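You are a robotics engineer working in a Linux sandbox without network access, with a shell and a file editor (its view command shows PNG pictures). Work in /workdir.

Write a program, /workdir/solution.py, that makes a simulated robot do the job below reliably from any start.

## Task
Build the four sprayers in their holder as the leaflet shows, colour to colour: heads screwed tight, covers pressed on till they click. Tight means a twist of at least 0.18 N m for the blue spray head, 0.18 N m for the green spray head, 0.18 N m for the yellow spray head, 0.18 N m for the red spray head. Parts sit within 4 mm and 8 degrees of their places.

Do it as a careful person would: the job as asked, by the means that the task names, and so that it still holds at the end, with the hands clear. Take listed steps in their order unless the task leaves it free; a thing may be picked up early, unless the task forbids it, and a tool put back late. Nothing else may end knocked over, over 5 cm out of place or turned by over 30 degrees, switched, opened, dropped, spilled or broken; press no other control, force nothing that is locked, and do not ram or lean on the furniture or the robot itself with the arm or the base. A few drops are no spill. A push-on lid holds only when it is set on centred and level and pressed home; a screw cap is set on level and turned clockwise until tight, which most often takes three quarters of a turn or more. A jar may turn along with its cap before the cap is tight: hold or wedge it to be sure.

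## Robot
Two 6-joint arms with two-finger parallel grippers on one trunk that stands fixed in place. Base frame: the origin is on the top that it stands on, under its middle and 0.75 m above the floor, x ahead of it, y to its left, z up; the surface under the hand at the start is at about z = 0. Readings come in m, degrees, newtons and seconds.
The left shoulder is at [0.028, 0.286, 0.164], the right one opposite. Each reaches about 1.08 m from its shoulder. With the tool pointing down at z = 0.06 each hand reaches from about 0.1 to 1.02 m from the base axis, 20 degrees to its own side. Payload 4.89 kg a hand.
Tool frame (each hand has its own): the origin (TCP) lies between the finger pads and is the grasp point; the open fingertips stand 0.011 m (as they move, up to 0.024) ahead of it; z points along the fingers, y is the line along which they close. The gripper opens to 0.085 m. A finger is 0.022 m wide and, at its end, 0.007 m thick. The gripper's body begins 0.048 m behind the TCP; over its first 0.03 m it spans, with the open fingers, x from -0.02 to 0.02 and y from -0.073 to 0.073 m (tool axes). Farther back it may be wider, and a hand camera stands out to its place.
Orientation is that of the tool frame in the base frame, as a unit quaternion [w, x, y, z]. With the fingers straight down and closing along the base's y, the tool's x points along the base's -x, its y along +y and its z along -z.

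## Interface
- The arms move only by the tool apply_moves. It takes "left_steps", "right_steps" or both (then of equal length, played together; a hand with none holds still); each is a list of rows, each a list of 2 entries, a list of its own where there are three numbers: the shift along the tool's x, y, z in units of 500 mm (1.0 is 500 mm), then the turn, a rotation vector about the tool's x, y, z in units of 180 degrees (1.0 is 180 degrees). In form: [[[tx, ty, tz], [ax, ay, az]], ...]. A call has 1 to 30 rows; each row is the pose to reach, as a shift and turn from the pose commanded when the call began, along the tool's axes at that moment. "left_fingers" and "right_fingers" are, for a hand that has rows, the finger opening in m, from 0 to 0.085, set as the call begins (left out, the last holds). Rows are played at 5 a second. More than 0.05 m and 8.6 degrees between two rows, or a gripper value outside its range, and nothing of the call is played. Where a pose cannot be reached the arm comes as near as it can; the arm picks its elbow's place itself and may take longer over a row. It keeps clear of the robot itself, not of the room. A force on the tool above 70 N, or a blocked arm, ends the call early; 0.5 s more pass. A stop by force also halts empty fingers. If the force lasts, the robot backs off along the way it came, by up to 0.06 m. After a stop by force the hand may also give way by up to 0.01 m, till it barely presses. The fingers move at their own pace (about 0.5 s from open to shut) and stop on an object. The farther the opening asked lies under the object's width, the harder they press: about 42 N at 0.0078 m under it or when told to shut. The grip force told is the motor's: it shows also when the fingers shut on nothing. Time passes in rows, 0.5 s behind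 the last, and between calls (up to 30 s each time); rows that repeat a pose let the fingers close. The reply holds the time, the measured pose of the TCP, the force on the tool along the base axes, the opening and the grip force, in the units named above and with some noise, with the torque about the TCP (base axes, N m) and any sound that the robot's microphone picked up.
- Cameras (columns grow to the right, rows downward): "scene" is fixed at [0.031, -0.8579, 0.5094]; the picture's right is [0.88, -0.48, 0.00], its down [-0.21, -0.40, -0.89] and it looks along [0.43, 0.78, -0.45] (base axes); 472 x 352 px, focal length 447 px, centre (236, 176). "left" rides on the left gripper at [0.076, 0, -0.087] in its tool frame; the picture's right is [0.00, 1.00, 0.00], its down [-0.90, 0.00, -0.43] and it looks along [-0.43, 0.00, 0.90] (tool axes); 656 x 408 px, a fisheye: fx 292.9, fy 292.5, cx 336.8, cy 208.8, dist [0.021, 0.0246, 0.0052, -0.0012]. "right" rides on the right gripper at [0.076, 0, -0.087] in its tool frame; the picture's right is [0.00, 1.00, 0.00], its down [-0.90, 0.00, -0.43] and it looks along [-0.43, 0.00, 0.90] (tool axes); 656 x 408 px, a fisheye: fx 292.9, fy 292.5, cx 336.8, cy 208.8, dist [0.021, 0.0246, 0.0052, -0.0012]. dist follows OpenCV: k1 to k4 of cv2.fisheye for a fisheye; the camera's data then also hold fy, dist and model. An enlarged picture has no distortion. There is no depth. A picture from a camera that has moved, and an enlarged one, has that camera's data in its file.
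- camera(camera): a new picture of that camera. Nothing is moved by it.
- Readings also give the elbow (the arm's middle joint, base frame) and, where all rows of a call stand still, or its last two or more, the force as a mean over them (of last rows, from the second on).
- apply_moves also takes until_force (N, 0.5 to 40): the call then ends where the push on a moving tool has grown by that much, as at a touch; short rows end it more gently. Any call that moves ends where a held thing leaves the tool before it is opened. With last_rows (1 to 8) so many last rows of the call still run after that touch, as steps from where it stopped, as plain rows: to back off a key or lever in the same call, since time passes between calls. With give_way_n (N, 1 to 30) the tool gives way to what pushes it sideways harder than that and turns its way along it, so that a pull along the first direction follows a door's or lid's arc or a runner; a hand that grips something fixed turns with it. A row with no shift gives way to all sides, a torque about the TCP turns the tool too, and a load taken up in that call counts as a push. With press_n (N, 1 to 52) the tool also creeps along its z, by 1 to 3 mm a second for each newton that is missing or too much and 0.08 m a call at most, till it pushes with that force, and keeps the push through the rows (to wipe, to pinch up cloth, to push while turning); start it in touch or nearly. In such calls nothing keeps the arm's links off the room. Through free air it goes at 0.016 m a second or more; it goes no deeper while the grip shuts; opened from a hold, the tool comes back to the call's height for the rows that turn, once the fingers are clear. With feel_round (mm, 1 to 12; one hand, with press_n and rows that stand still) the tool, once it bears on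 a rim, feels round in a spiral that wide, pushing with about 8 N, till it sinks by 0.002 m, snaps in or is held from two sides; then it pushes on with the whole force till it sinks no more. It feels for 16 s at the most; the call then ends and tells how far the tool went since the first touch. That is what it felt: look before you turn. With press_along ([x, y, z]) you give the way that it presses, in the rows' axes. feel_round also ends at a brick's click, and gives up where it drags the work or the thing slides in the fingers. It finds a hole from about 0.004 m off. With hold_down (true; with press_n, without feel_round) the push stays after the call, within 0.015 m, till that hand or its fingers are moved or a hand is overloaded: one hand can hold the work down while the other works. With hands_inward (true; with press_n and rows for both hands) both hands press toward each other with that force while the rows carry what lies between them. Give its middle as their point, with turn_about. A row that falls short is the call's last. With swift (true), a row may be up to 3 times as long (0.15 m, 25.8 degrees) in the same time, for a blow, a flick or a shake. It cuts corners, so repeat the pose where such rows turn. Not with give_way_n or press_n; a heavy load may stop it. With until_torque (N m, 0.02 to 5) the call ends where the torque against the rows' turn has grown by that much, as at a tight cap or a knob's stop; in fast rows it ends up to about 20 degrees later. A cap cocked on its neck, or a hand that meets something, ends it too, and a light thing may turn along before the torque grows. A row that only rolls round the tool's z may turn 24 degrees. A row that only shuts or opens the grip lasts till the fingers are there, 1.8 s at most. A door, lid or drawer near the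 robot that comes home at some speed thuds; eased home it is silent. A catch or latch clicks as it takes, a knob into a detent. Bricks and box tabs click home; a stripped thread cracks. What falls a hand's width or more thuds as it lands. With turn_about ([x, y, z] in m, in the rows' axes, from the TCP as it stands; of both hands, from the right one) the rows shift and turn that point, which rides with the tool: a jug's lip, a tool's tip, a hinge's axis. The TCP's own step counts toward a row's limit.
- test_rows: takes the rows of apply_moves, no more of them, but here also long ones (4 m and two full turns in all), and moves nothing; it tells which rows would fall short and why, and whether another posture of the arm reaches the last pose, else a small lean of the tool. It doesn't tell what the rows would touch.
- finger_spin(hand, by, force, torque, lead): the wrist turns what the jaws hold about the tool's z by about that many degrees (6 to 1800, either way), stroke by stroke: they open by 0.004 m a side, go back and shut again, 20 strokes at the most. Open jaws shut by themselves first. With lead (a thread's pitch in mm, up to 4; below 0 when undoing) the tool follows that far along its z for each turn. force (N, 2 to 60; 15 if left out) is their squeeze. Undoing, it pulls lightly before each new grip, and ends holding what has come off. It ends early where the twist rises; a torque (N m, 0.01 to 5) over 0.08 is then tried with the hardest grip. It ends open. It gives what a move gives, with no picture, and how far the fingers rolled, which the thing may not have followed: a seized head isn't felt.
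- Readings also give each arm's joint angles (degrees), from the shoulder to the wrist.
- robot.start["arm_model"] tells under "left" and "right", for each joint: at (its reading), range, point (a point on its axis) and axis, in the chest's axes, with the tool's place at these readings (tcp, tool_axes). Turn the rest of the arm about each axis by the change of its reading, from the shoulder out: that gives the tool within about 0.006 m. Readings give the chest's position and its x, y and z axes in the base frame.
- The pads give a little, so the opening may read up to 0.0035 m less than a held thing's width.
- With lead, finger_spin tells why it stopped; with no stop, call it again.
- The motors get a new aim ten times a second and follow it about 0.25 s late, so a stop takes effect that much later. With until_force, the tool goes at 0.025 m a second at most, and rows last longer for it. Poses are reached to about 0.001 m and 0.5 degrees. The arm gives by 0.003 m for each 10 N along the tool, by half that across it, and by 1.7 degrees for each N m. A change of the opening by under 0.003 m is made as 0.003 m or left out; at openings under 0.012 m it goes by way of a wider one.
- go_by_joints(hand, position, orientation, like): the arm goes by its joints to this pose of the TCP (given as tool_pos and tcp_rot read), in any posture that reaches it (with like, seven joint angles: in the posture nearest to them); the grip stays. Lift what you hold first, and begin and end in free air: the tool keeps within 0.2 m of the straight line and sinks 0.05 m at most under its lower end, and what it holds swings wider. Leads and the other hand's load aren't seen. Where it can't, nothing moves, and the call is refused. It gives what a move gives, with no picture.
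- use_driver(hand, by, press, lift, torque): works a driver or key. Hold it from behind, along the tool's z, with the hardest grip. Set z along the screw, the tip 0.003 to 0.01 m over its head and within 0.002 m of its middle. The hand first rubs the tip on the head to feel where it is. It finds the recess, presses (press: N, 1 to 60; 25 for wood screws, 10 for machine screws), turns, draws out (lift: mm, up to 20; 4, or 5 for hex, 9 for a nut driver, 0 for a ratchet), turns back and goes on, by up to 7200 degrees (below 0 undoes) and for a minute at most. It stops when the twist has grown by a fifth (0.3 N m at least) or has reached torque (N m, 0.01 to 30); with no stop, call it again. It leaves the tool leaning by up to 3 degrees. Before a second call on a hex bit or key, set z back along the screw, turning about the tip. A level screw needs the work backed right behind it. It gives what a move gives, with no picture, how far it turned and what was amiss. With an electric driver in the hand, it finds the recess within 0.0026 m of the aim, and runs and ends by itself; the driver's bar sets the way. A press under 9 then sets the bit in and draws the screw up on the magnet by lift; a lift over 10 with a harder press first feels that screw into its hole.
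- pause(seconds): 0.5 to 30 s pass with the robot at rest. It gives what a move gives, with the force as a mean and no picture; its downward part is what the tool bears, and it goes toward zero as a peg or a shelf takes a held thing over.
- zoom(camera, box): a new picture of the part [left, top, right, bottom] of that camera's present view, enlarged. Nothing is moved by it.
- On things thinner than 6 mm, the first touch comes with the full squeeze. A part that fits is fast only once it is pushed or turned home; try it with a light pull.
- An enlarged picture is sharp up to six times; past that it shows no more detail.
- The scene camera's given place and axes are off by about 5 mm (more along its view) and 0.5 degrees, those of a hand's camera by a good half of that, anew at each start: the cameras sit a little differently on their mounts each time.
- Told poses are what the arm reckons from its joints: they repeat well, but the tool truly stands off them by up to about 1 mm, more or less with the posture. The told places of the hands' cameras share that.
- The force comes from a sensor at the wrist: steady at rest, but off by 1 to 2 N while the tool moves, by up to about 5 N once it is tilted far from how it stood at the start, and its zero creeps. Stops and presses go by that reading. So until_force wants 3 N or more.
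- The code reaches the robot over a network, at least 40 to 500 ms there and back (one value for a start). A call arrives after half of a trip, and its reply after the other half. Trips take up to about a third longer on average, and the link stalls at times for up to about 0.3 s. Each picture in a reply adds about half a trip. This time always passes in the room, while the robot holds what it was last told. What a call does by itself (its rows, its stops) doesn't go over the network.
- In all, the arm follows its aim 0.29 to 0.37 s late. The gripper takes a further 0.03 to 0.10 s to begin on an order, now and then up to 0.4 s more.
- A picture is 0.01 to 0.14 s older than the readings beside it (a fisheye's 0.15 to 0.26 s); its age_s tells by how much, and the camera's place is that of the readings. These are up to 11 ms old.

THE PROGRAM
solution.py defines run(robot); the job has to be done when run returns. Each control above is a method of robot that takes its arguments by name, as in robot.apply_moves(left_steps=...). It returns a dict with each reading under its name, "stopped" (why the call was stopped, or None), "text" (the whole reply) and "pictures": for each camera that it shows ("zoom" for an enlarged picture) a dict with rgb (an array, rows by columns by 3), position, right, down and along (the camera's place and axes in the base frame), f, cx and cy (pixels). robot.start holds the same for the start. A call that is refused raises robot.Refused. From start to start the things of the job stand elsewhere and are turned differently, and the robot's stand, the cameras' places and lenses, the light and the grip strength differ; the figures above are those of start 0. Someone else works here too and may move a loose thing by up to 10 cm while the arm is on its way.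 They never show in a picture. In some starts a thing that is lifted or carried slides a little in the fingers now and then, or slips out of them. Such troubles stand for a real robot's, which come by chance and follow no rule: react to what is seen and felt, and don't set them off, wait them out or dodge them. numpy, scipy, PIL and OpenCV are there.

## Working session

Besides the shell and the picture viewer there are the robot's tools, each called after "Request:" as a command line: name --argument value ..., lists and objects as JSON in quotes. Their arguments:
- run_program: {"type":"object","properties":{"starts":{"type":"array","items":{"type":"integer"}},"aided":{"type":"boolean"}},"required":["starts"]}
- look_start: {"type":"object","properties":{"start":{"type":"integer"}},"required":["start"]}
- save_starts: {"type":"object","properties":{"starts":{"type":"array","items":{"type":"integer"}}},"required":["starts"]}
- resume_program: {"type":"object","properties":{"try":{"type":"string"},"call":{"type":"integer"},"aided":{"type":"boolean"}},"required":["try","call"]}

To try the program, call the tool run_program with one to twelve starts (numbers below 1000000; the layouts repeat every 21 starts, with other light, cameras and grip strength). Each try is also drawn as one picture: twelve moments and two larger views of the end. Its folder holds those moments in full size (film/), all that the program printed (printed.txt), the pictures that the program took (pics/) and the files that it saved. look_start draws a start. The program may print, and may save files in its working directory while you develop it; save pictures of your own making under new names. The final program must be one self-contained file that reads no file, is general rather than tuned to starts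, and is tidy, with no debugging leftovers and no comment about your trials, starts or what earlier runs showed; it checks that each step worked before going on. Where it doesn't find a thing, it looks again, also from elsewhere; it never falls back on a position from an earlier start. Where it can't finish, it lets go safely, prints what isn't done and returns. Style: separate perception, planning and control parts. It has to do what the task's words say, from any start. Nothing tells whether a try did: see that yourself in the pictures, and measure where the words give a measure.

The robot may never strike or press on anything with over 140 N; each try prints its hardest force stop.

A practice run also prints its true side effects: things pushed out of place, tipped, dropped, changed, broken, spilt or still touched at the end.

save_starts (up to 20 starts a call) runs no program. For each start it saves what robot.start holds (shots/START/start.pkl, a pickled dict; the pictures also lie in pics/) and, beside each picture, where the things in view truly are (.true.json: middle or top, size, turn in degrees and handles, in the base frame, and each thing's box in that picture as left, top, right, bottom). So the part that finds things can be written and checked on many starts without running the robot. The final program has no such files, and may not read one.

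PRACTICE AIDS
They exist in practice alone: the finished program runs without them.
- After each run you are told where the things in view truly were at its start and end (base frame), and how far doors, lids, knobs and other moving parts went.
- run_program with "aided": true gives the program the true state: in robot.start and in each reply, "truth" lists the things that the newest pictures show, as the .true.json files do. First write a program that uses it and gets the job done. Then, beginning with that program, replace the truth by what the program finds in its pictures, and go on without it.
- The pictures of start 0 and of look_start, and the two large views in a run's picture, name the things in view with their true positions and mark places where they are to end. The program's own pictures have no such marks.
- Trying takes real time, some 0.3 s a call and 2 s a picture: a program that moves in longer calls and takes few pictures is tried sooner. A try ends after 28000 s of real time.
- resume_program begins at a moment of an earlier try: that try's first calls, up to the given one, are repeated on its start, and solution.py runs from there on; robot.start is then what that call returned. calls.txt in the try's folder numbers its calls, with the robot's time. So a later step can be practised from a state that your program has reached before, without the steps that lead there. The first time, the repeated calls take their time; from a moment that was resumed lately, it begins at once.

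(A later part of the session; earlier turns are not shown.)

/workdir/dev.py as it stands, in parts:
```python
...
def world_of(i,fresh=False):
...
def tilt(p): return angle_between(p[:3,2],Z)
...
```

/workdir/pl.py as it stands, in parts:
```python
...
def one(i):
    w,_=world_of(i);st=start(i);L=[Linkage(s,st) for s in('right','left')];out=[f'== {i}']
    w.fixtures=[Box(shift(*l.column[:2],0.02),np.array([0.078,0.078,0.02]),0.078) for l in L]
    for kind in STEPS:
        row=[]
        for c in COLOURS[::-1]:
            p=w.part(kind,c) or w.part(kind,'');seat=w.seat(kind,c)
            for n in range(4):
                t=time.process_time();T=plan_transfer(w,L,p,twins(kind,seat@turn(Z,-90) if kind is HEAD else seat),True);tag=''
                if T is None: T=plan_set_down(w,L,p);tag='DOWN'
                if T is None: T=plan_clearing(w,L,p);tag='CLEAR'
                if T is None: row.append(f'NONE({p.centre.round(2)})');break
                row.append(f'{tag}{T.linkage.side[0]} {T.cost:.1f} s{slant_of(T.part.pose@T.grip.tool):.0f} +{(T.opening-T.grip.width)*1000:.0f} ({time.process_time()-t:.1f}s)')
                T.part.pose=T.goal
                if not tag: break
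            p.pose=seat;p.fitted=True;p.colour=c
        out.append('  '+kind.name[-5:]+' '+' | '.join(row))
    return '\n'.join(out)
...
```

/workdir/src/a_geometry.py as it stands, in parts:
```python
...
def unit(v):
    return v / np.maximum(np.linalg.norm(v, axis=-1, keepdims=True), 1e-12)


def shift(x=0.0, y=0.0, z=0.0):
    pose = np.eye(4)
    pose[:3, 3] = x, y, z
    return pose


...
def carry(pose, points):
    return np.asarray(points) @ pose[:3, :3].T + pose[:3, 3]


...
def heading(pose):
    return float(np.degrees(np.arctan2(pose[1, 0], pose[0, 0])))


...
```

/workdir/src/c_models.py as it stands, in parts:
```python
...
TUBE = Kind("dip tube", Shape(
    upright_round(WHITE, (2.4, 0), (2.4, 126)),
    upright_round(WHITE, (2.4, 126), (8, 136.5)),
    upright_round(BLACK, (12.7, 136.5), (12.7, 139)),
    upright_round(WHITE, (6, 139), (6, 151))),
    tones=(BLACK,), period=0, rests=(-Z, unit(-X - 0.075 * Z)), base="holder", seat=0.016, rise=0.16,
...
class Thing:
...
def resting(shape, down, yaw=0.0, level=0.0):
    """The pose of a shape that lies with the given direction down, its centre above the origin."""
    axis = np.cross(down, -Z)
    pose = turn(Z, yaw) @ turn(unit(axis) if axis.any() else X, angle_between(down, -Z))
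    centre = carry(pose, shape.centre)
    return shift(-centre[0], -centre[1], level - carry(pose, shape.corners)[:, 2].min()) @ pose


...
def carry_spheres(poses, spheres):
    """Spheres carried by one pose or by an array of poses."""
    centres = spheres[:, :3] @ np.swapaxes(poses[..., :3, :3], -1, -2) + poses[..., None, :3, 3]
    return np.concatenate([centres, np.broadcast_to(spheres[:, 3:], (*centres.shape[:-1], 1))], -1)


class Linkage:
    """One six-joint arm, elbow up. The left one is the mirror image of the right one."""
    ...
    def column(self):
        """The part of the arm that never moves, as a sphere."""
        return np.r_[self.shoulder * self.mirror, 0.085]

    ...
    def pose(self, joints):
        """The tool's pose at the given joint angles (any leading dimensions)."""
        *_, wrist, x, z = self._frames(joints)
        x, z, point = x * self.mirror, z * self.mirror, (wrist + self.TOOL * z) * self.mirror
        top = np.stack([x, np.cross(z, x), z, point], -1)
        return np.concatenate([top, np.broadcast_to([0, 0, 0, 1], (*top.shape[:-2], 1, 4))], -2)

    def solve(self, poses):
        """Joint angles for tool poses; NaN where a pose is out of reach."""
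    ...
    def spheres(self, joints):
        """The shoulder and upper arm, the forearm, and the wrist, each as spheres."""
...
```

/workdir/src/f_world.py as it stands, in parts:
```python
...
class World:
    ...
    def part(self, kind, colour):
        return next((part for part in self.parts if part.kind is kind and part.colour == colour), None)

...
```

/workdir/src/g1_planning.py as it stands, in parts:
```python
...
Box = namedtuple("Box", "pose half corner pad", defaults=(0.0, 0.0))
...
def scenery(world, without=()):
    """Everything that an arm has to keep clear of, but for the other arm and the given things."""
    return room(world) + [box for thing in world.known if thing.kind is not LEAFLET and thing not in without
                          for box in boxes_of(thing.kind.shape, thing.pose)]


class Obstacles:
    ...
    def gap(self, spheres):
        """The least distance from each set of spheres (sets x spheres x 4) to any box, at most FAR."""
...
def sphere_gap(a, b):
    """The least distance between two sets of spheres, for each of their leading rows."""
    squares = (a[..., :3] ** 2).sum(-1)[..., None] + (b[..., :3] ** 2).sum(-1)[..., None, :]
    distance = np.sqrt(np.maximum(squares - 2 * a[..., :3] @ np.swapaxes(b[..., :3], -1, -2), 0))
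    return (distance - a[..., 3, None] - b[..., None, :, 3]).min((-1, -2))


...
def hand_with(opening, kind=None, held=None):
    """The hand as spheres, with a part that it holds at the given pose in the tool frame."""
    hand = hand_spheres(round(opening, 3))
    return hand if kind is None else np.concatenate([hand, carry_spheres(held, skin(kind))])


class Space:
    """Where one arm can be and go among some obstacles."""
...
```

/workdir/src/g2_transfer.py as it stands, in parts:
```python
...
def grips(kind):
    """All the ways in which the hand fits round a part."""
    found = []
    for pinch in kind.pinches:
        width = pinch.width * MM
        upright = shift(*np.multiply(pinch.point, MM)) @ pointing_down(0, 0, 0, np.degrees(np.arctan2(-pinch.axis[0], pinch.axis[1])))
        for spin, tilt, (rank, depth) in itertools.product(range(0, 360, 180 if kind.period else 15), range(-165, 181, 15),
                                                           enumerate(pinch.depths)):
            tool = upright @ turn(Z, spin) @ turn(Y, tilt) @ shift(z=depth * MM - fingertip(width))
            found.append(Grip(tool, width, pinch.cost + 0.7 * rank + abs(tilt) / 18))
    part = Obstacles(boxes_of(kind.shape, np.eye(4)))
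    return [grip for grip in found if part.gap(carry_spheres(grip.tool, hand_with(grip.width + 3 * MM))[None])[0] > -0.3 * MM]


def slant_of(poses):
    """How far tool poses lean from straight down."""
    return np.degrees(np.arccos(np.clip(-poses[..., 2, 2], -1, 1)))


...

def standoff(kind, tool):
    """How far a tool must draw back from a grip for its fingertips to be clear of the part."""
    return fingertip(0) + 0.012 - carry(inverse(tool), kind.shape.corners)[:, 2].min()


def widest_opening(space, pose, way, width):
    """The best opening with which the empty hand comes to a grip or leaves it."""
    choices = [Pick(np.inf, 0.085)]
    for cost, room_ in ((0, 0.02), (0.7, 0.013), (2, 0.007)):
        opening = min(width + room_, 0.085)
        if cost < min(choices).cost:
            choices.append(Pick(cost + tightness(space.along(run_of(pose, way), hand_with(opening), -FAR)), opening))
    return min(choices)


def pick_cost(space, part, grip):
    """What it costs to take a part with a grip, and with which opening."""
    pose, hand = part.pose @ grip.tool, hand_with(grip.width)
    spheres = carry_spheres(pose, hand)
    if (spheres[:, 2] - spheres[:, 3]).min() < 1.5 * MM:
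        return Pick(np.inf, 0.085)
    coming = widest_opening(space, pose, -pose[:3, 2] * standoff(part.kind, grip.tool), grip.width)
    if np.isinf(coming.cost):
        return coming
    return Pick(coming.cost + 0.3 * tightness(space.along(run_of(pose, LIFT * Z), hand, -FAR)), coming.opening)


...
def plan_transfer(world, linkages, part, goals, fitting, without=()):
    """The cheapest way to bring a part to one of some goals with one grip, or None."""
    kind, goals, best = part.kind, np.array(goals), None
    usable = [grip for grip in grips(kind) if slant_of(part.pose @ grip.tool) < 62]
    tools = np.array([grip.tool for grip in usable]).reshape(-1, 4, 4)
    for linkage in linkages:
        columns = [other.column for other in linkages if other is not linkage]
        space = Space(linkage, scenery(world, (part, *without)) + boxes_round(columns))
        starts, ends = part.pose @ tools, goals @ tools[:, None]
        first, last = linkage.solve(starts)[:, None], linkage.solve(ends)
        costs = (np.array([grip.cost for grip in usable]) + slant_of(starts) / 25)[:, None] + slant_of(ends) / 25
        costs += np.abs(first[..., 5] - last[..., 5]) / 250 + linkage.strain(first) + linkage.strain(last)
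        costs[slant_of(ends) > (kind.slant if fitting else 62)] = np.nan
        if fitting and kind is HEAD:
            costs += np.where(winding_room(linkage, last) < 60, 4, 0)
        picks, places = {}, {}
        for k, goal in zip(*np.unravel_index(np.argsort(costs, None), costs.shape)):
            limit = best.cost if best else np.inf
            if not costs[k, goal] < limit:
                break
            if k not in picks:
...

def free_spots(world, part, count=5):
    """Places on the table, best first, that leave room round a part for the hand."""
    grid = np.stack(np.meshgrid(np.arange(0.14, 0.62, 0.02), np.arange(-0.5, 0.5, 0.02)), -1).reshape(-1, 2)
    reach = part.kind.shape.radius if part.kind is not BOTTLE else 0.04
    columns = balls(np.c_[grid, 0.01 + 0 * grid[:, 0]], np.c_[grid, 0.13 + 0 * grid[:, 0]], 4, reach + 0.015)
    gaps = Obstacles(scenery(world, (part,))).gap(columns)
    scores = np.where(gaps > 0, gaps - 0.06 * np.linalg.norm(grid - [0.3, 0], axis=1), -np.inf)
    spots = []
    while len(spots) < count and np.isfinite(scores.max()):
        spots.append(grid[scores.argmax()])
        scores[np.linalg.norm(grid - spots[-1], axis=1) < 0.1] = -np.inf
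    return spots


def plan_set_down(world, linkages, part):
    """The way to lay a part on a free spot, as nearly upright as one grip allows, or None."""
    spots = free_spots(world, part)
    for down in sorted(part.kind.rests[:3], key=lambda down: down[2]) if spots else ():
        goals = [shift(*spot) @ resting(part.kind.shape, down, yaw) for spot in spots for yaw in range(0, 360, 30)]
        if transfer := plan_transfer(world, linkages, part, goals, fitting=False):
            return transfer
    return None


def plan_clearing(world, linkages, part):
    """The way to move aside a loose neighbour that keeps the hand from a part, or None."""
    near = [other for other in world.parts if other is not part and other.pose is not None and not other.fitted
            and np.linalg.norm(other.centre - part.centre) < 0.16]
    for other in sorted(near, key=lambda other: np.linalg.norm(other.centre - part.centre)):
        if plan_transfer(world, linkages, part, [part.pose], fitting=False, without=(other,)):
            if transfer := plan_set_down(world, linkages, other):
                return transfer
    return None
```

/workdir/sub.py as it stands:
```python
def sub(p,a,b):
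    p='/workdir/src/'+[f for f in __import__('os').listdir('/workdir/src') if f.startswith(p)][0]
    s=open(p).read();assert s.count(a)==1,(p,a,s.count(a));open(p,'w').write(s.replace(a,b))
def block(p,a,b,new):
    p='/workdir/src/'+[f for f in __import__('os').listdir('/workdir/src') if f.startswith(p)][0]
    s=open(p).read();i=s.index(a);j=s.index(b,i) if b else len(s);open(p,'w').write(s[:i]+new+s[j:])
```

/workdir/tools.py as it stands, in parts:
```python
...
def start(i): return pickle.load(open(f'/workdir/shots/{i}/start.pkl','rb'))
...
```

```bash
cd /workdir && cat > t.py <<'E'
from dev import *
from tools import start
def why(i,idx,goal=None):
    w,_=world_of(i);st=start(i);L=[Linkage(s,st) for s in('right','left')]
    w.fixtures=[Box(shift(*l.column[:2],0.02),np.array([0.078,0.078,0.02]),0.078) for l in L]
    for t in w.parts[:12]: t.pose=None
    p=w.parts[idx];print(p,p.pose[:3,3],heading(p.pose),tilt(p.pose),'wall',w.wall,len(grips(p.kind)))
    for l in L:
        S=Space(l,scenery(w,(p,)))
        for g in grips(p.kind):
            T=p.pose@g.tool;q=l.solve(T)
            if slant_of(T)>62 or np.isnan(q[0]): continue
            sp=carry_spheres(T,hand_with(g.width));u,f,wr=l.spheres(q[None])
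            print(l.side[0],'w%.0f own %.0f slant %.0f'%(g.width*1000,slant_of(g.tool),slant_of(T)),T[:3,2].round(1),q.round(),'low %.1f'%((sp[:,2]-sp[:,3]).min()*1000),'hand %.0f'%(S.obstacles.gap(sp[None])[0]*1000),'links',[round(S.obstacles.gap(x)[0]*1000) for x in(u[:,3:],f,wr)],'self %.0f %.0f'%(sphere_gap(wr,u)[0]*1000,sphere_gap(sp[None],np.concatenate([u,f],1))[0]*1000),pick_cost(S,p,g))
why(19,16)
why(4,13)
E
python t.py | cut -c1-210
```

```text
blue pump cover [ 0.1683  0.5633 -0.    ] 151.04654542548784 0.00035202921043725515 wall 0.7450994849529453 192
r w61 own 60 slant 60 [ 0.4  0.8 -0.5] [ 80.  74.  52. 185. 106.  10.] low -29.0 hand -34 links [-55, -75, -22] self 274 79 Pick(cost=inf, opening=0.085)
r w61 own 60 slant 60 [ 0.4  0.8 -0.5] [ 80.  74.  53. 185. 107.  10.] low -27.5 hand -33 links [-55, -74, -19] self 273 79 Pick(cost=inf, opening=0.085)
r w61 own 45 slant 45 [ 0.3  0.6 -0.7] [ 79.  70.  49. 163. 103.  13.] low -1.7 hand -32 links [-43, -62, 19] self 280 84 Pick(cost=inf, opening=0.085)
r w61 own 45 slant 45 [ 0.3  0.6 -0.7] [ 79.  69.  50. 163. 103.  13.] low 0.4 hand -30 links [-43, -62, 22] self 281 84 Pick(cost=inf, opening=0.085)
r w61 own 30 slant 30 [ 0.2  0.4 -0.9] [ 78.  71.  37. 137.  98.  15.] low -0.4 hand 3 links [-41, -56, 40] self 273 89 Pick(cost=inf, opening=0.085)
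r w61 own 30 slant 30 [ 0.2  0.4 -0.9] [ 78.  71.  38. 137.  98.  15.] low 2.2 hand 5 links [-40, -56, 40] self 273 89 Pick(cost=inf, opening=0.0678)
r w61 own 30 slant 30 [ 0.2  0.4 -0.9] [  78.   71.   37.  137.   98. -165.] low -0.4 hand 24 links [-41, -56, 40] self 273 89 Pick(cost=inf, opening=0.085)
r w61 own 30 slant 30 [ 0.2  0.4 -0.9] [  78.   71.   38.  137.   98. -165.] low 2.2 hand 26 links [-40, -56, 40] self 273 89 Pick(cost=inf, opening=0.0678)
r w61 own 45 slant 45 [ 0.3  0.6 -0.7] [  79.   70.   49.  163.  103. -167.] low -1.7 hand -4 links [-43, -62, 19] self 280 84 Pick(cost=inf, opening=0.085)
r w61 own 45 slant 45 [ 0.3  0.6 -0.7] [  79.   69.   50.  163.  103. -167.] low 0.4 hand -2 links [-43, -62, 22] self 281 84 Pick(cost=inf, opening=0.085)
r w61 own 60 slant 60 [ 0.4  0.8 -0.5] [  80.   74.   52.  185.  106. -170.] low -2.6 hand -35 links [-55, -75, -22] self 274 79 Pick(cost=inf, opening=0.085)
r w61 own 60 slant 60 [ 0.4  0.8 -0.5] [  80.   74.   53.  185.  107. -170.] low -1.1 hand -33 links [-55, -74, -19] self 273 79 Pick(cost=inf, opening=0.085)
l w26 own 60 slant 60 [-0.8  0.4 -0.5] [-32.  12. 151. 124. 139. 138.] low -26.4 hand -28 links [40, 40, -2] self 64 24 Pick(cost=inf, opening=0.085)
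l w26 own 60 slant 60 [-0.8  0.4 -0.5] [-32.  12. 151. 123. 139. 138.] low -24.9 hand -29 links [40, 40, 0] self 67 25 Pick(cost=inf, opening=0.085)
l w26 own 60 slant 60 [-0.8  0.4 -0.5] [-32.  12. 151. 124. 139. -42.] low -2.7 hand 0 links [40, 40, -2] self 64 -8 Pick(cost=inf, opening=0.085)
l w26 own 60 slant 60 [-0.8  0.4 -0.5] [-32.  12. 151. 123. 139. -42.] low -1.2 hand 1 links [40, 40, 0] self 67 -8 Pick(cost=inf, opening=0.085)
l w61 own 30 slant 30 [-0.2 -0.4 -0.9] [-82.  -7. 149. 114. 100. -19.] low -0.4 hand 40 links [40, 40, 15] self 79 56 Pick(cost=inf, opening=0.085)
l w61 own 30 slant 30 [-0.2 -0.4 -0.9] [-82.  -8. 149. 113. 100. -18.] low 2.2 hand 40 links [40, 40, 14] self 81 57 Pick(cost=inf, opening=0.0678)
l w61 own 45 slant 45 [-0.3 -0.6 -0.7] [-79.   6. 141. 103. 103. -13.] low -1.7 hand 40 links [40, 22, -35] self 128 81 Pick(cost=inf, opening=0.085)
l w61 own 45 slant 45 [-0.3 -0.6 -0.7] [-79.   6. 140. 103. 102. -13.] low 0.4 hand 39 links [40, 20, -37] self 130 81 Pick(cost=inf, opening=0.085)
l w61 own 60 slant 60 [-0.4 -0.8 -0.5] [-77.  19. 132.  92. 104.  -8.] low -2.6 hand 18 links [40, -39, -73] self 168 82 Pick(cost=inf, opening=0.085)
l w61 own 60 slant 60 [-0.4 -0.8 -0.5] [-77.  19. 132.  92. 104.  -8.] low -1.1 hand 15 links [40, -41, -76] self 170 83 Pick(cost=inf, opening=0.085)
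l w61 own 60 slant 60 [-0.4 -0.8 -0.5] [-77.  19. 132.  92. 104. 172.] low -29.0 hand 18 links [40, -39, -73] self 168 82 Pick(cost=inf, opening=0.085)
l w61 own 60 slant 60 [-0.4 -0.8 -0.5] [-77.  19. 132.  92. 104. 172.] low -27.5 hand 15 links [40, -41, -76] self 170 83 Pick(cost=inf, opening=0.085)
l w61 own 45 slant 45 [-0.3 -0.6 -0.7] [-79.   6. 141. 103. 103. 167.] low -1.7 hand 34 links [40, 22, -35] self 128 84 Pick(cost=inf, opening=0.085)
l w61 own 45 slant 45 [-0.3 -0.6 -0.7] [-79.   6. 140. 103. 102. 167.] low 0.4 hand 32 links [40, 20, -37] self 130 84 Pick(cost=inf, opening=0.085)
l w61 own 30 slant 30 [-0.2 -0.4 -0.9] [-82.  -7. 149. 114. 100. 161.] low -0.4 hand 40 links [40, 40, 15] self 79 86 Pick(cost=inf, opening=0.085)
l w61 own 30 slant 30 [-0.2 -0.4 -0.9] [-82.  -8. 149. 113. 100. 162.] low 2.2 hand 40 links [40, 40, 14] self 81 86 Pick(cost=inf, opening=0.0678)
green spray head [0.2159 0.2766 0.0208] 98.46178929486372 100.20385552867002 wall 0.5966097630580197 212
r w78 own 45 slant 55 [ 0.8  0.1 -0.6] [ 86.  50.  92. 159. 143.  69.] low -16.8 hand 12 links [-9, -18, 40] self 279 30 Pick(cost=inf, opening=0.085)
r w78 own 45 slant 55 [ 0.8  0.1 -0.6] [ 86.  50.  92. 159. 143.  70.] low -15.1 hand 12 links [-7, -16, 40] self 278 30 Pick(cost=inf, opening=0.085)
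r w78 own 45 slant 55 [ 0.8  0.1 -0.6] [ 87.  50.  92. 158. 143.  70.] low -13.4 hand 11 links [-6, -15, 40] self 278 30 Pick(cost=inf, opening=0.085)
r w78 own 60 slant 40 [ 0.6  0.1 -0.8] [ 83.  45.  92. 150. 128.  70.] low 1.3 hand 20 links [17, 5, 40] self 276 54 Pick(cost=inf, opening=0.085)
r w78 own 60 slant 40 [ 0.6  0.1 -0.8] [ 83.  45.  92. 149. 128.  70.] low 3.6 hand 19 links [19, 6, 40] self 276 54 Pick(cost=inf, opening=0.085)
r w78 own 60 slant 40 [ 0.6  0.1 -0.8] [ 83.  44.  92. 149. 128.  70.] low 5.9 hand 19 links [20, 8, 40] self 275 54 Pick(cost=inf, opening=0.085)
r w78 own 75 slant 25 [ 0.4  0.1 -0.9] [ 78.  42.  90. 141. 114.  68.] low 2.3 hand 26 links [38, 23, 40] self 274 71 Pick(cost=0.0, opening=0.085)
r w78 own 75 slant 25 [ 0.4  0.1 -0.9] [ 78.  41.  90. 141. 114.  68.] low 5.0 hand 26 links [39, 24, 40] self 274 71 Pick(cost=0.0, opening=0.085)
r w78 own 75 slant 25 [ 0.4  0.1 -0.9] [ 78.  41.  90. 140. 114.  68.] low 7.7 hand 26 links [40, 25, 40] self 274 71 Pick(cost=0.0, opening=0.085)
r w78 own 90 slant 10 [ 0.2  0.  -1. ] [ 73.  40.  87. 132.  99.  65.] low 3.8 hand 33 links [40, 35, 40] self 271 88 Pick(cost=0.0, opening=0.085)
r w78 own 90 slant 10 [ 0.2  0.  -1. ] [ 73.  40.  87. 132.  99.  65.] low 6.7 hand 34 links [40, 36, 40] self 271 88 Pick(cost=0.0, opening=0.085)
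r w78 own 90 slant 10 [ 0.2  0.  -1. ] [ 73.  40.  87. 131.  99.  65.] low 9.7 hand 35 links [40, 37, 40] self 271 88 Pick(cost=0.0, opening=0.085)
r w78 own 105 slant 5 [-0.1 -0.  -1. ] [ 69.  41.  83. 122.  86.  60.] low 4.4 hand 40 links [40, 40, 40] self 269 102 Pick(cost=0.0, opening=0.085)
r w78 own 105 slant 5 [-0.1 -0.  -1. ] [ 69.  41.  83. 121.  86.  60.] low 7.4 hand 40 links [40, 40, 40] self 269 102 Pick(cost=0.0, opening=0.085)
r w78 own 105 slant 5 [-0.1 -0.  -1. ] [ 69.  41.  83. 121.  86.  60.] low 10.4 hand 40 links [40, 40, 40] self 269 102 Pick(cost=0.0, opening=0.085)
r w78 own 120 slant 20 [-0.3 -0.  -0.9] [ 64.  44.  77. 110.  74.  54.] low 2.8 hand 40 links [40, 40, 40] self 267 115 Pick(cost=0.0, opening=0.085)
r w78 own 120 slant 20 [-0.3 -0.  -0.9] [ 64.  44.  77. 110.  74.  54.] low 5.6 hand 40 links [40, 40, 40] self 267 115 Pick(cost=0.0, opening=0.085)
r w78 own 120 slant 20 [-0.3 -0.  -0.9] [ 64.  44.  77. 109.  74.  54.] low 8.4 hand 40 links [40, 40, 40] self 267 115 Pick(cost=0.0, opening=0.085)
r w78 own 135 slant 35 [-0.6 -0.1 -0.8] [61. 48. 71. 96. 63. 47.] low 1.6 hand 29 links [40, 40, 40] self 266 124 Pick(cost=0.0, opening=0.085)
r w78 own 135 slant 35 [-0.6 -0.1 -0.8] [61. 48. 70. 96. 63. 47.] low 4.1 hand 32 links [40, 40, 40] self 266 124 Pick(cost=0.0, opening=0.085)
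r w78 own 135 slant 35 [-0.6 -0.1 -0.8] [61. 48. 70. 95. 63. 46.] low 6.5 hand 34 links [40, 40, 40] self 266 124 Pick(cost=0.0, opening=0.085)
r w78 own 150 slant 50 [-0.8 -0.1 -0.6] [58. 55. 62. 79. 55. 37.] low 0.9 hand 2 links [40, 40, 18] self 266 131 Pick(cost=inf, opening=0.085)
r w78 own 150 slant 50 [-0.8 -0.1 -0.6] [58. 55. 61. 79. 55. 37.] low 2.9 hand 4 links [40, 40, 18] self 266 131 Pick(cost=inf, opening=0.085)
r w78 own 150 slant 50 [-0.8 -0.1 -0.6] [58. 55. 61. 78. 55. 37.] low 4.8 hand 6 links [40, 40, 19] self 266 131 Pick(cost=inf, opening=0.085)
r w78 own 150 slant 50 [-0.8 -0.1 -0.6] [  58.   55.   62.   79.   55. -143.] low -4.1 hand -12 links [40, 40, 18] self 266 131 Pick(cost=inf, opening=0.085)
r w78 own 150 slant 50 [-0.8 -0.1 -0.6] [  58.   55.   61.   79.   55. -143.] low -2.2 hand -11 links [40, 40, 18] self 266 131 Pick(cost=inf, opening=0.085)
r w78 own 150 slant 50 [-0.8 -0.1 -0.6] [  58.   55.   61.   78.   55. -143.] low -0.2 hand -13 links [40, 40, 19] self 266 131 Pick(cost=inf, opening=0.085)
r w78 own 135 slant 35 [-0.6 -0.1 -0.8] [  61.   48.   71.   96.   63. -133.] low 1.6 hand 1 links [40, 40, 40] self 266 124 Pick(cost=inf, opening=0.085)
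r w78 own 135 slant 35 [-0.6 -0.1 -0.8] [  61.   48.   70.   96.   63. -133.] low 4.1 hand -1 links [40, 40, 40] self 266 124 Pick(cost=inf, opening=0.085)
r w78 own 135 slant 35 [-0.6 -0.1 -0.8] [  61.   48.   70.   95.   63. -134.] low 6.5 hand -2 links [40, 40, 40] self 266 124 Pick(cost=inf, opening=0.085)
r w78 own 120 slant 20 [-0.3 -0.  -0.9] [  64.   44.   77.  110.   74. -126.] low 2.8 hand 26 links [40, 40, 40] self 267 115 Pick(cost=0.0, opening=0.085)
r w78 own 120 slant 20 [-0.3 -0.  -0.9] [  64.   44.   77.  110.   74. -126.] low 5.6 hand 26 links [40, 40, 40] self 267 115 Pick(cost=0.0, opening=0.085)
r w78 own 120 slant 20 [-0.3 -0.  -0.9] [  64.   44.   77.  109.   74. -126.] low 8.4 hand 27 links [40, 40, 40] self 267 115 Pick(cost=0.0, opening=0.085)
r w78 own 105 slant 5 [-0.1 -0.  -1. ] [  69.   41.   83.  122.   86. -120.] low 4.4 hand 40 links [40, 40, 40] self 269 102 Pick(cost=0.0, opening=0.085)
r w78 own 105 slant 5 [-0.1 -0.  -1. ] [  69.   41.   83.  121.   86. -120.] low 7.4 hand 40 links [40, 40, 40] self 269 102 Pick(cost=0.0, opening=0.085)
r w78 own 105 slant 5 [-0.1 -0.  -1. ] [  69.   41.   83.  121.   86. -120.] low 10.4 hand 40 links [40, 40, 40] self 269 102 Pick(cost=0.0, opening=0.085)
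r w78 own 90 slant 10 [ 0.2  0.  -1. ] [  73.   40.   87.  132.   99. -115.] low 3.8 hand 33 links [40, 35, 40] self 271 88 Pick(cost=0.0, opening=0.085)
r w78 own 90 slant 10 [ 0.2  0.  -1. ] [  73.   40.   87.  132.   99. -115.] low 6.7 hand 34 links [40, 36, 40] self 271 88 Pick(cost=0.0, opening=0.085)
r w78 own 90 slant 10 [ 0.2  0.  -1. ] [  73.   40.   87.  131.   99. -115.] low 9.7 hand 35 links [40, 37, 40] self 271 88 Pick(cost=0.0, opening=0.085)
r w78 own 75 slant 25 [ 0.4  0.1 -0.9] [  78.   42.   90.  141.  114. -112.] low 2.3 hand 26 links [38, 23, 40] self 274 71 Pick(cost=0.0, opening=0.085)
r w78 own 75 slant 25 [ 0.4  0.1 -0.9] [  78.   41.   90.  141.  114. -112.] low 5.0 hand 26 links [39, 24, 40] self 274 71 Pick(cost=0.0, opening=0.085)
r w78 own 75 slant 25 [ 0.4  0.1 -0.9] [  78.   41.   90.  140.  114. -112.] low 7.7 hand 26 links [40, 25, 40] self 274 71 Pick(cost=0.0, opening=0.085)
r w78 own 60 slant 40 [ 0.6  0.1 -0.8] [  83.   45.   92.  150.  128. -110.] low 1.3 hand 20 links [17, 5, 40] self 276 54 Pick(cost=inf, opening=0.085)
r w78 own 60 slant 40 [ 0.6  0.1 -0.8] [  83.   45.   92.  149.  128. -110.] low 3.6 hand 19 links [19, 6, 40] self 276 54 Pick(cost=inf, opening=0.085)
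r w78 own 60 slant 40 [ 0.6  0.1 -0.8] [  83.   44.   92.  149.  128. -110.] low 5.9 hand 19 links [20, 8, 40] self 275 54 Pick(cost=inf, opening=0.085)
r w78 own 45 slant 55 [ 0.8  0.1 -0.6] [  86.   50.   92.  159.  143. -111.] low 0.8 hand 12 links [-9, -18, 40] self 279 30 Pick(cost=inf, opening=0.085)
r w78 own 45 slant 55 [ 0.8  0.1 -0.6] [  86.   50.   92.  159.  143. -110.] low 2.6 hand 12 links [-7, -16, 40] self 278 30 Pick(cost=inf, opening=0.085)
r w78 own 45 slant 55 [ 0.8  0.1 -0.6] [  87.   50.   92.  158.  143. -110.] low 4.3 hand 11 links [-6, -15, 40] self 278 30 Pick(cost=inf, opening=0.085)
l w78 own 135 slant 35 [-0.6 -0.1 -0.8] [ -4. -11. 153. 107.  87.   4.] low 1.6 hand 29 links [40, 40, 40] self 59 8 Pick(cost=inf, opening=0.085)
l w78 own 135 slant 35 [-0.6 -0.1 -0.8] [ -4. -11. 152. 106.  87.   4.] low 4.1 hand 32 links [40, 40, 40] self 62 9 Pick(cost=inf, opening=0.085)
l w78 own 135 slant 35 [-0.6 -0.1 -0.8] [ -4. -12. 152. 106.  87.   4.] low 6.5 hand 34 links [40, 40, 40] self 64 10 Pick(cost=inf, opening=0.085)
l w78 own 150 slant 50 [-0.8 -0.1 -0.6] [ -5.   4. 146. 100.  87.   3.] low 0.9 hand 2 links [40, 40, 18] self 99 41 Pick(cost=inf, opening=0.085)
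l w78 own 150 slant 50 [-0.8 -0.1 -0.6] [ -5.   4. 146. 100.  87.   2.] low 2.9 hand 4 links [40, 40, 18] self 102 43 Pick(cost=inf, opening=0.085)
l w78 own 150 slant 50 [-0.8 -0.1 -0.6] [ -5.   3. 145.  99.  87.   2.] low 4.8 hand 6 links [40, 40, 19] self 104 45 Pick(cost=inf, opening=0.085)
```

```bash
cd /workdir && python - <<'E'
import pickle
s=pickle.load(open('/workdir/shots/0/start.pkl','rb'));print(s['arm_model']['left']['range'],s['arm_model']['left']['at'])
E
python - <<'E'
from sub import *
sub('g2','range(-165, 181, 15)','range(-170, 181, 10)')
block('g2','def standoff','def widest_opening','''def way_out(part, pose):
    """The way from a grip at a pose up to where the fingertips are clear of the part."""
    across = pose[:3, 1]
    up = unit(Z - across * across[2])
    spheres = carry_spheres(pose, hand_with(0.0))
    depth = (carry(part.pose, part.kind.shape.corners) @ up).max() - (spheres[:, :3] @ up - spheres[:, 3]).min()
    return up * (depth + 0.012)


''')
sub('g2','-pose[:3, 2] * standoff(part.kind, grip.tool)','way_out(part, pose)')
sub('g2','''    usable = [grip for grip in grips(kind) if slant_of(part.pose @ grip.tool) < 62]
''','''    usable = [grip for grip in grips(kind) if slant_of(part.pose @ grip.tool) < 62 and abs((part.pose @ grip.tool)[2, 1]) < 0.5]
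    if not usable or not len(goals):
        return None
''')
sub('g2','.reshape(-1, 4, 4)','')
sub('g2','(kind.slant if fitting else 62)','(kind.slant if fitting else 60) + 2')
sub('g2','def free_spots(world, part, count=5)','def free_spots(world, part, count=8)')
block('g2','def plan_set_down','def plan_clearing','''def layouts(kind, spots):
    """For each way in which a kind can be laid down, upright first, its poses on some spots."""
    return [[shift(*spot) @ resting(kind.shape, down, yaw) for spot in spots for yaw in range(0, 360, 30)]
            for down in kind.rests[kind is TUBE:3]]


def plan_detour(world, linkages, part, seats):
    """The way to lay a part on a free spot from which it can be taken better, or None."""
    rests = layouts(part.kind, free_spots(world, part))
    upright = [] if part.kind is TUBE else rests.pop(0)

    def helps(pose):
        trial = Thing(part.kind, part.colour, pose)
        return any(plan_transfer(world, linkages, trial, goals, goals is seats, (part,)) for goals in (seats, upright))

    if transfer := plan_transfer(world, linkages, part, upright, False):
        return transfer
    for goals in rests:
        if plan_transfer(world, linkages, part, goals, False):
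            if transfer := plan_transfer(world, linkages, part, list(itertools.islice(filter(helps, goals), 6)), False):
                return transfer
    return None


''')
sub('g2','''            if transfer := plan_set_down(world, linkages, other):
                return transfer
''','''            for goals in layouts(other.kind, free_spots(world, other)):
                if transfer := plan_transfer(world, linkages, other, goals, False):
                    return transfer
''')
E
sed -i 's/plan_set_down(w,L,p)/plan_detour(w,L,p,twins(kind,seat))/' pl.py
export OMP_NUM_THREADS=1 OPENBLAS_NUM_THREADS=1; time python pl.py | grep -E "==|DOWN|NONE|CLEAR|\([3-9]\."
```

```text
[[-170.0, 170.0], [-95.0, 112.0], [0.0, 0.0], [2.0, 164.0], [-66.0, 273.0], [-170.0, 170.0], [-175.0, 175.0]] [13.23, 9.12, 0.0, 83.92, 93.03, 89.96, 13.24]
== 0
  cover l 2.2 s10 +20 (0.2s) | l 0.8 s0 +20 (0.0s) | r 3.8 s0 +20 (0.1s) | DOWNl 5.8 s20 +20 (0.6s) | l 0.5 s0 +20 (0.0s)
== 1
== 2
== 3
   ring r 4.5 s20 +20 (3.0s) | l 2.4 s10 +20 (2.0s) | r 0.7 s0 +20 (0.2s) | l 0.8 s0 +20 (0.3s)
   head DOWNr 1.4 s10 +20 (0.1s) | l 2.9 s0 +20 (0.0s) | r 0.4 s0 +20 (0.0s) | r 3.2 s0 +20 (0.0s) | r 0.6 s0 +20 (0.0s)
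  cover r 5.8 s10 +20 (0.3s) | l 0.5 s0 +20 (0.1s) | DOWNr 4.8 s30 +20 (0.5s) | r 0.8 s0 +20 (0.0s) | r 0.6 s0 +20 (0.0s)
== 4
   head r 0.4 s0 +20 (0.0s) | l 1.0 s0 +20 (0.0s) | DOWNr 9.6 s0 +7 (1.2s) | DOWNr 11.6 s50 +7 (0.1s) | r 0.9 s0 +20 (0.0s) | l 4.6 s0 +7 (0.0s)
== 7
   ring l 2.4 s10 +20 (2.5s) | l 3.9 s10 +20 (3.0s) | l 0.7 s0 +20 (0.3s) | l 0.8 s0 +20 (0.3s)
  cover r 4.4 s20 +20 (0.2s) | DOWNr 5.5 s20 +20 (0.4s) | r 0.6 s0 +20 (0.0s) | r 0.8 s0 +20 (0.0s) | r 7.5 s10 +20 (0.4s)
== 8
   head l 0.6 s0 +20 (0.0s) | r 1.8 s16 +20 (0.0s) | DOWNr 14.0 s20 +7 (1.4s) | DOWNl 12.3 s40 +7 (0.1s) | l 0.3 s0 +20 (0.0s) | l 0.4 s0 +20 (0.0s)
== 9
== 13
== 14
== 19
  cover r 0.8 s0 +20 (0.0s) | r 0.5 s0 +20 (0.0s) | l 0.5 s0 +20 (0.0s) | DOWNl 7.3 s20 +20 (0.1s) | l 0.6 s0 +20 (0.0s)
real	0m35.836s
user	1m6.721s
sys	0m0.354s
```

```bash
cd /workdir && for n in 143 153 154; do cat runs/017_start18/pics/${n}_zoom.json | tr -d '\n ' | cut -c1-400; echo; done; grep -n zoom runs/017_start18/calls.txt | tail -10 | cut -c1-200; python - <<'E'
import pickle
for k,p,sp in pickle.load(open('/workdir/runs/020_start0/shots.pkl','rb'))[:10]: print(p['rgb'].shape,p['f'],p['cx'],p['cy'])
E
grep -h "stopped" runs/01*/printed.txt | grep -o "stopped in[^\[]*" | sed 's/row [0-9]*//' | sort | uniq -c | sort -rn | head; grep -h -i "feel\|felt" runs/01*/printed.txt | head -5 | cut -c1-600
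```

```text
{"position":[0.3595,0.2191,0.3857],"right":[0.9806,-0.196,0.0004],"down":[-0.177,-0.8842,0.4323],"along":[-0.0845,-0.4239,-0.9018],"f":825.8,"cx":327.8,"cy":330.2,"age_s":0.164}

{"position":[0.4799,-0.2203,0.4005],"right":[-1.0,0.0011,-0.0001],"down":[-0.0001,0.0011,1.0],"along":[0.0011,1.0,-0.0011],"f":1731.5,"cx":334.1,"cy":325.9,"age_s":0.22}

{"position":[0.4014,0.0487,0.5062],"right":[0.0185,0.9998,-0.0024],"down":[0.9039,-0.0156,0.4274],"along":[0.4273,-0.0101,-0.9041],"f":552.0,"cx":327.8,"cy":233.7,"age_s":0.164}

112:112 227.4 s zoom
121:121 245.1 s zoom
122:122 245.5 s zoom
124:124 249.5 s zoom
125:125 249.9 s zoom
127:127 254.1 s zoom
132:132 264.1 s zoom
135:135 268.1 s zoom
141:141 277.9 s zoom
144:144 282.1 s zoom
(656, 656, 3) 393.7 642.0 536.1
(656, 656, 3) 396.2 16.3 536.3
(656, 656, 3) 393.7 642.0 536.1
(656, 656, 3) 396.2 16.3 536.3
(656, 656, 3) 393.7 642.0 536.1
(656, 656, 3) 396.2 16.3 536.3
(656, 656, 3) 393.7 642.0 536.1
(656, 656, 3) 396.2 16.3 536.3
(656, 656, 3) 426.5 408.1 518.4
(656, 656, 3) 427.4 254.0 518.4
      4 stopped in  (left hand): the force on the tool changed by as much as was asked; the commanded pose now li 
      2 stopped in  (left hand): the torque grew by the amount asked; the commanded pose is now the measured one 
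      1 stopped in  (left hand): the force on the tool passed its limit at 70 N (the readings are from after the  
      1 stopped in  (left hand): it sank and bears again, or is held from two sides; the commanded pose is now th 
```

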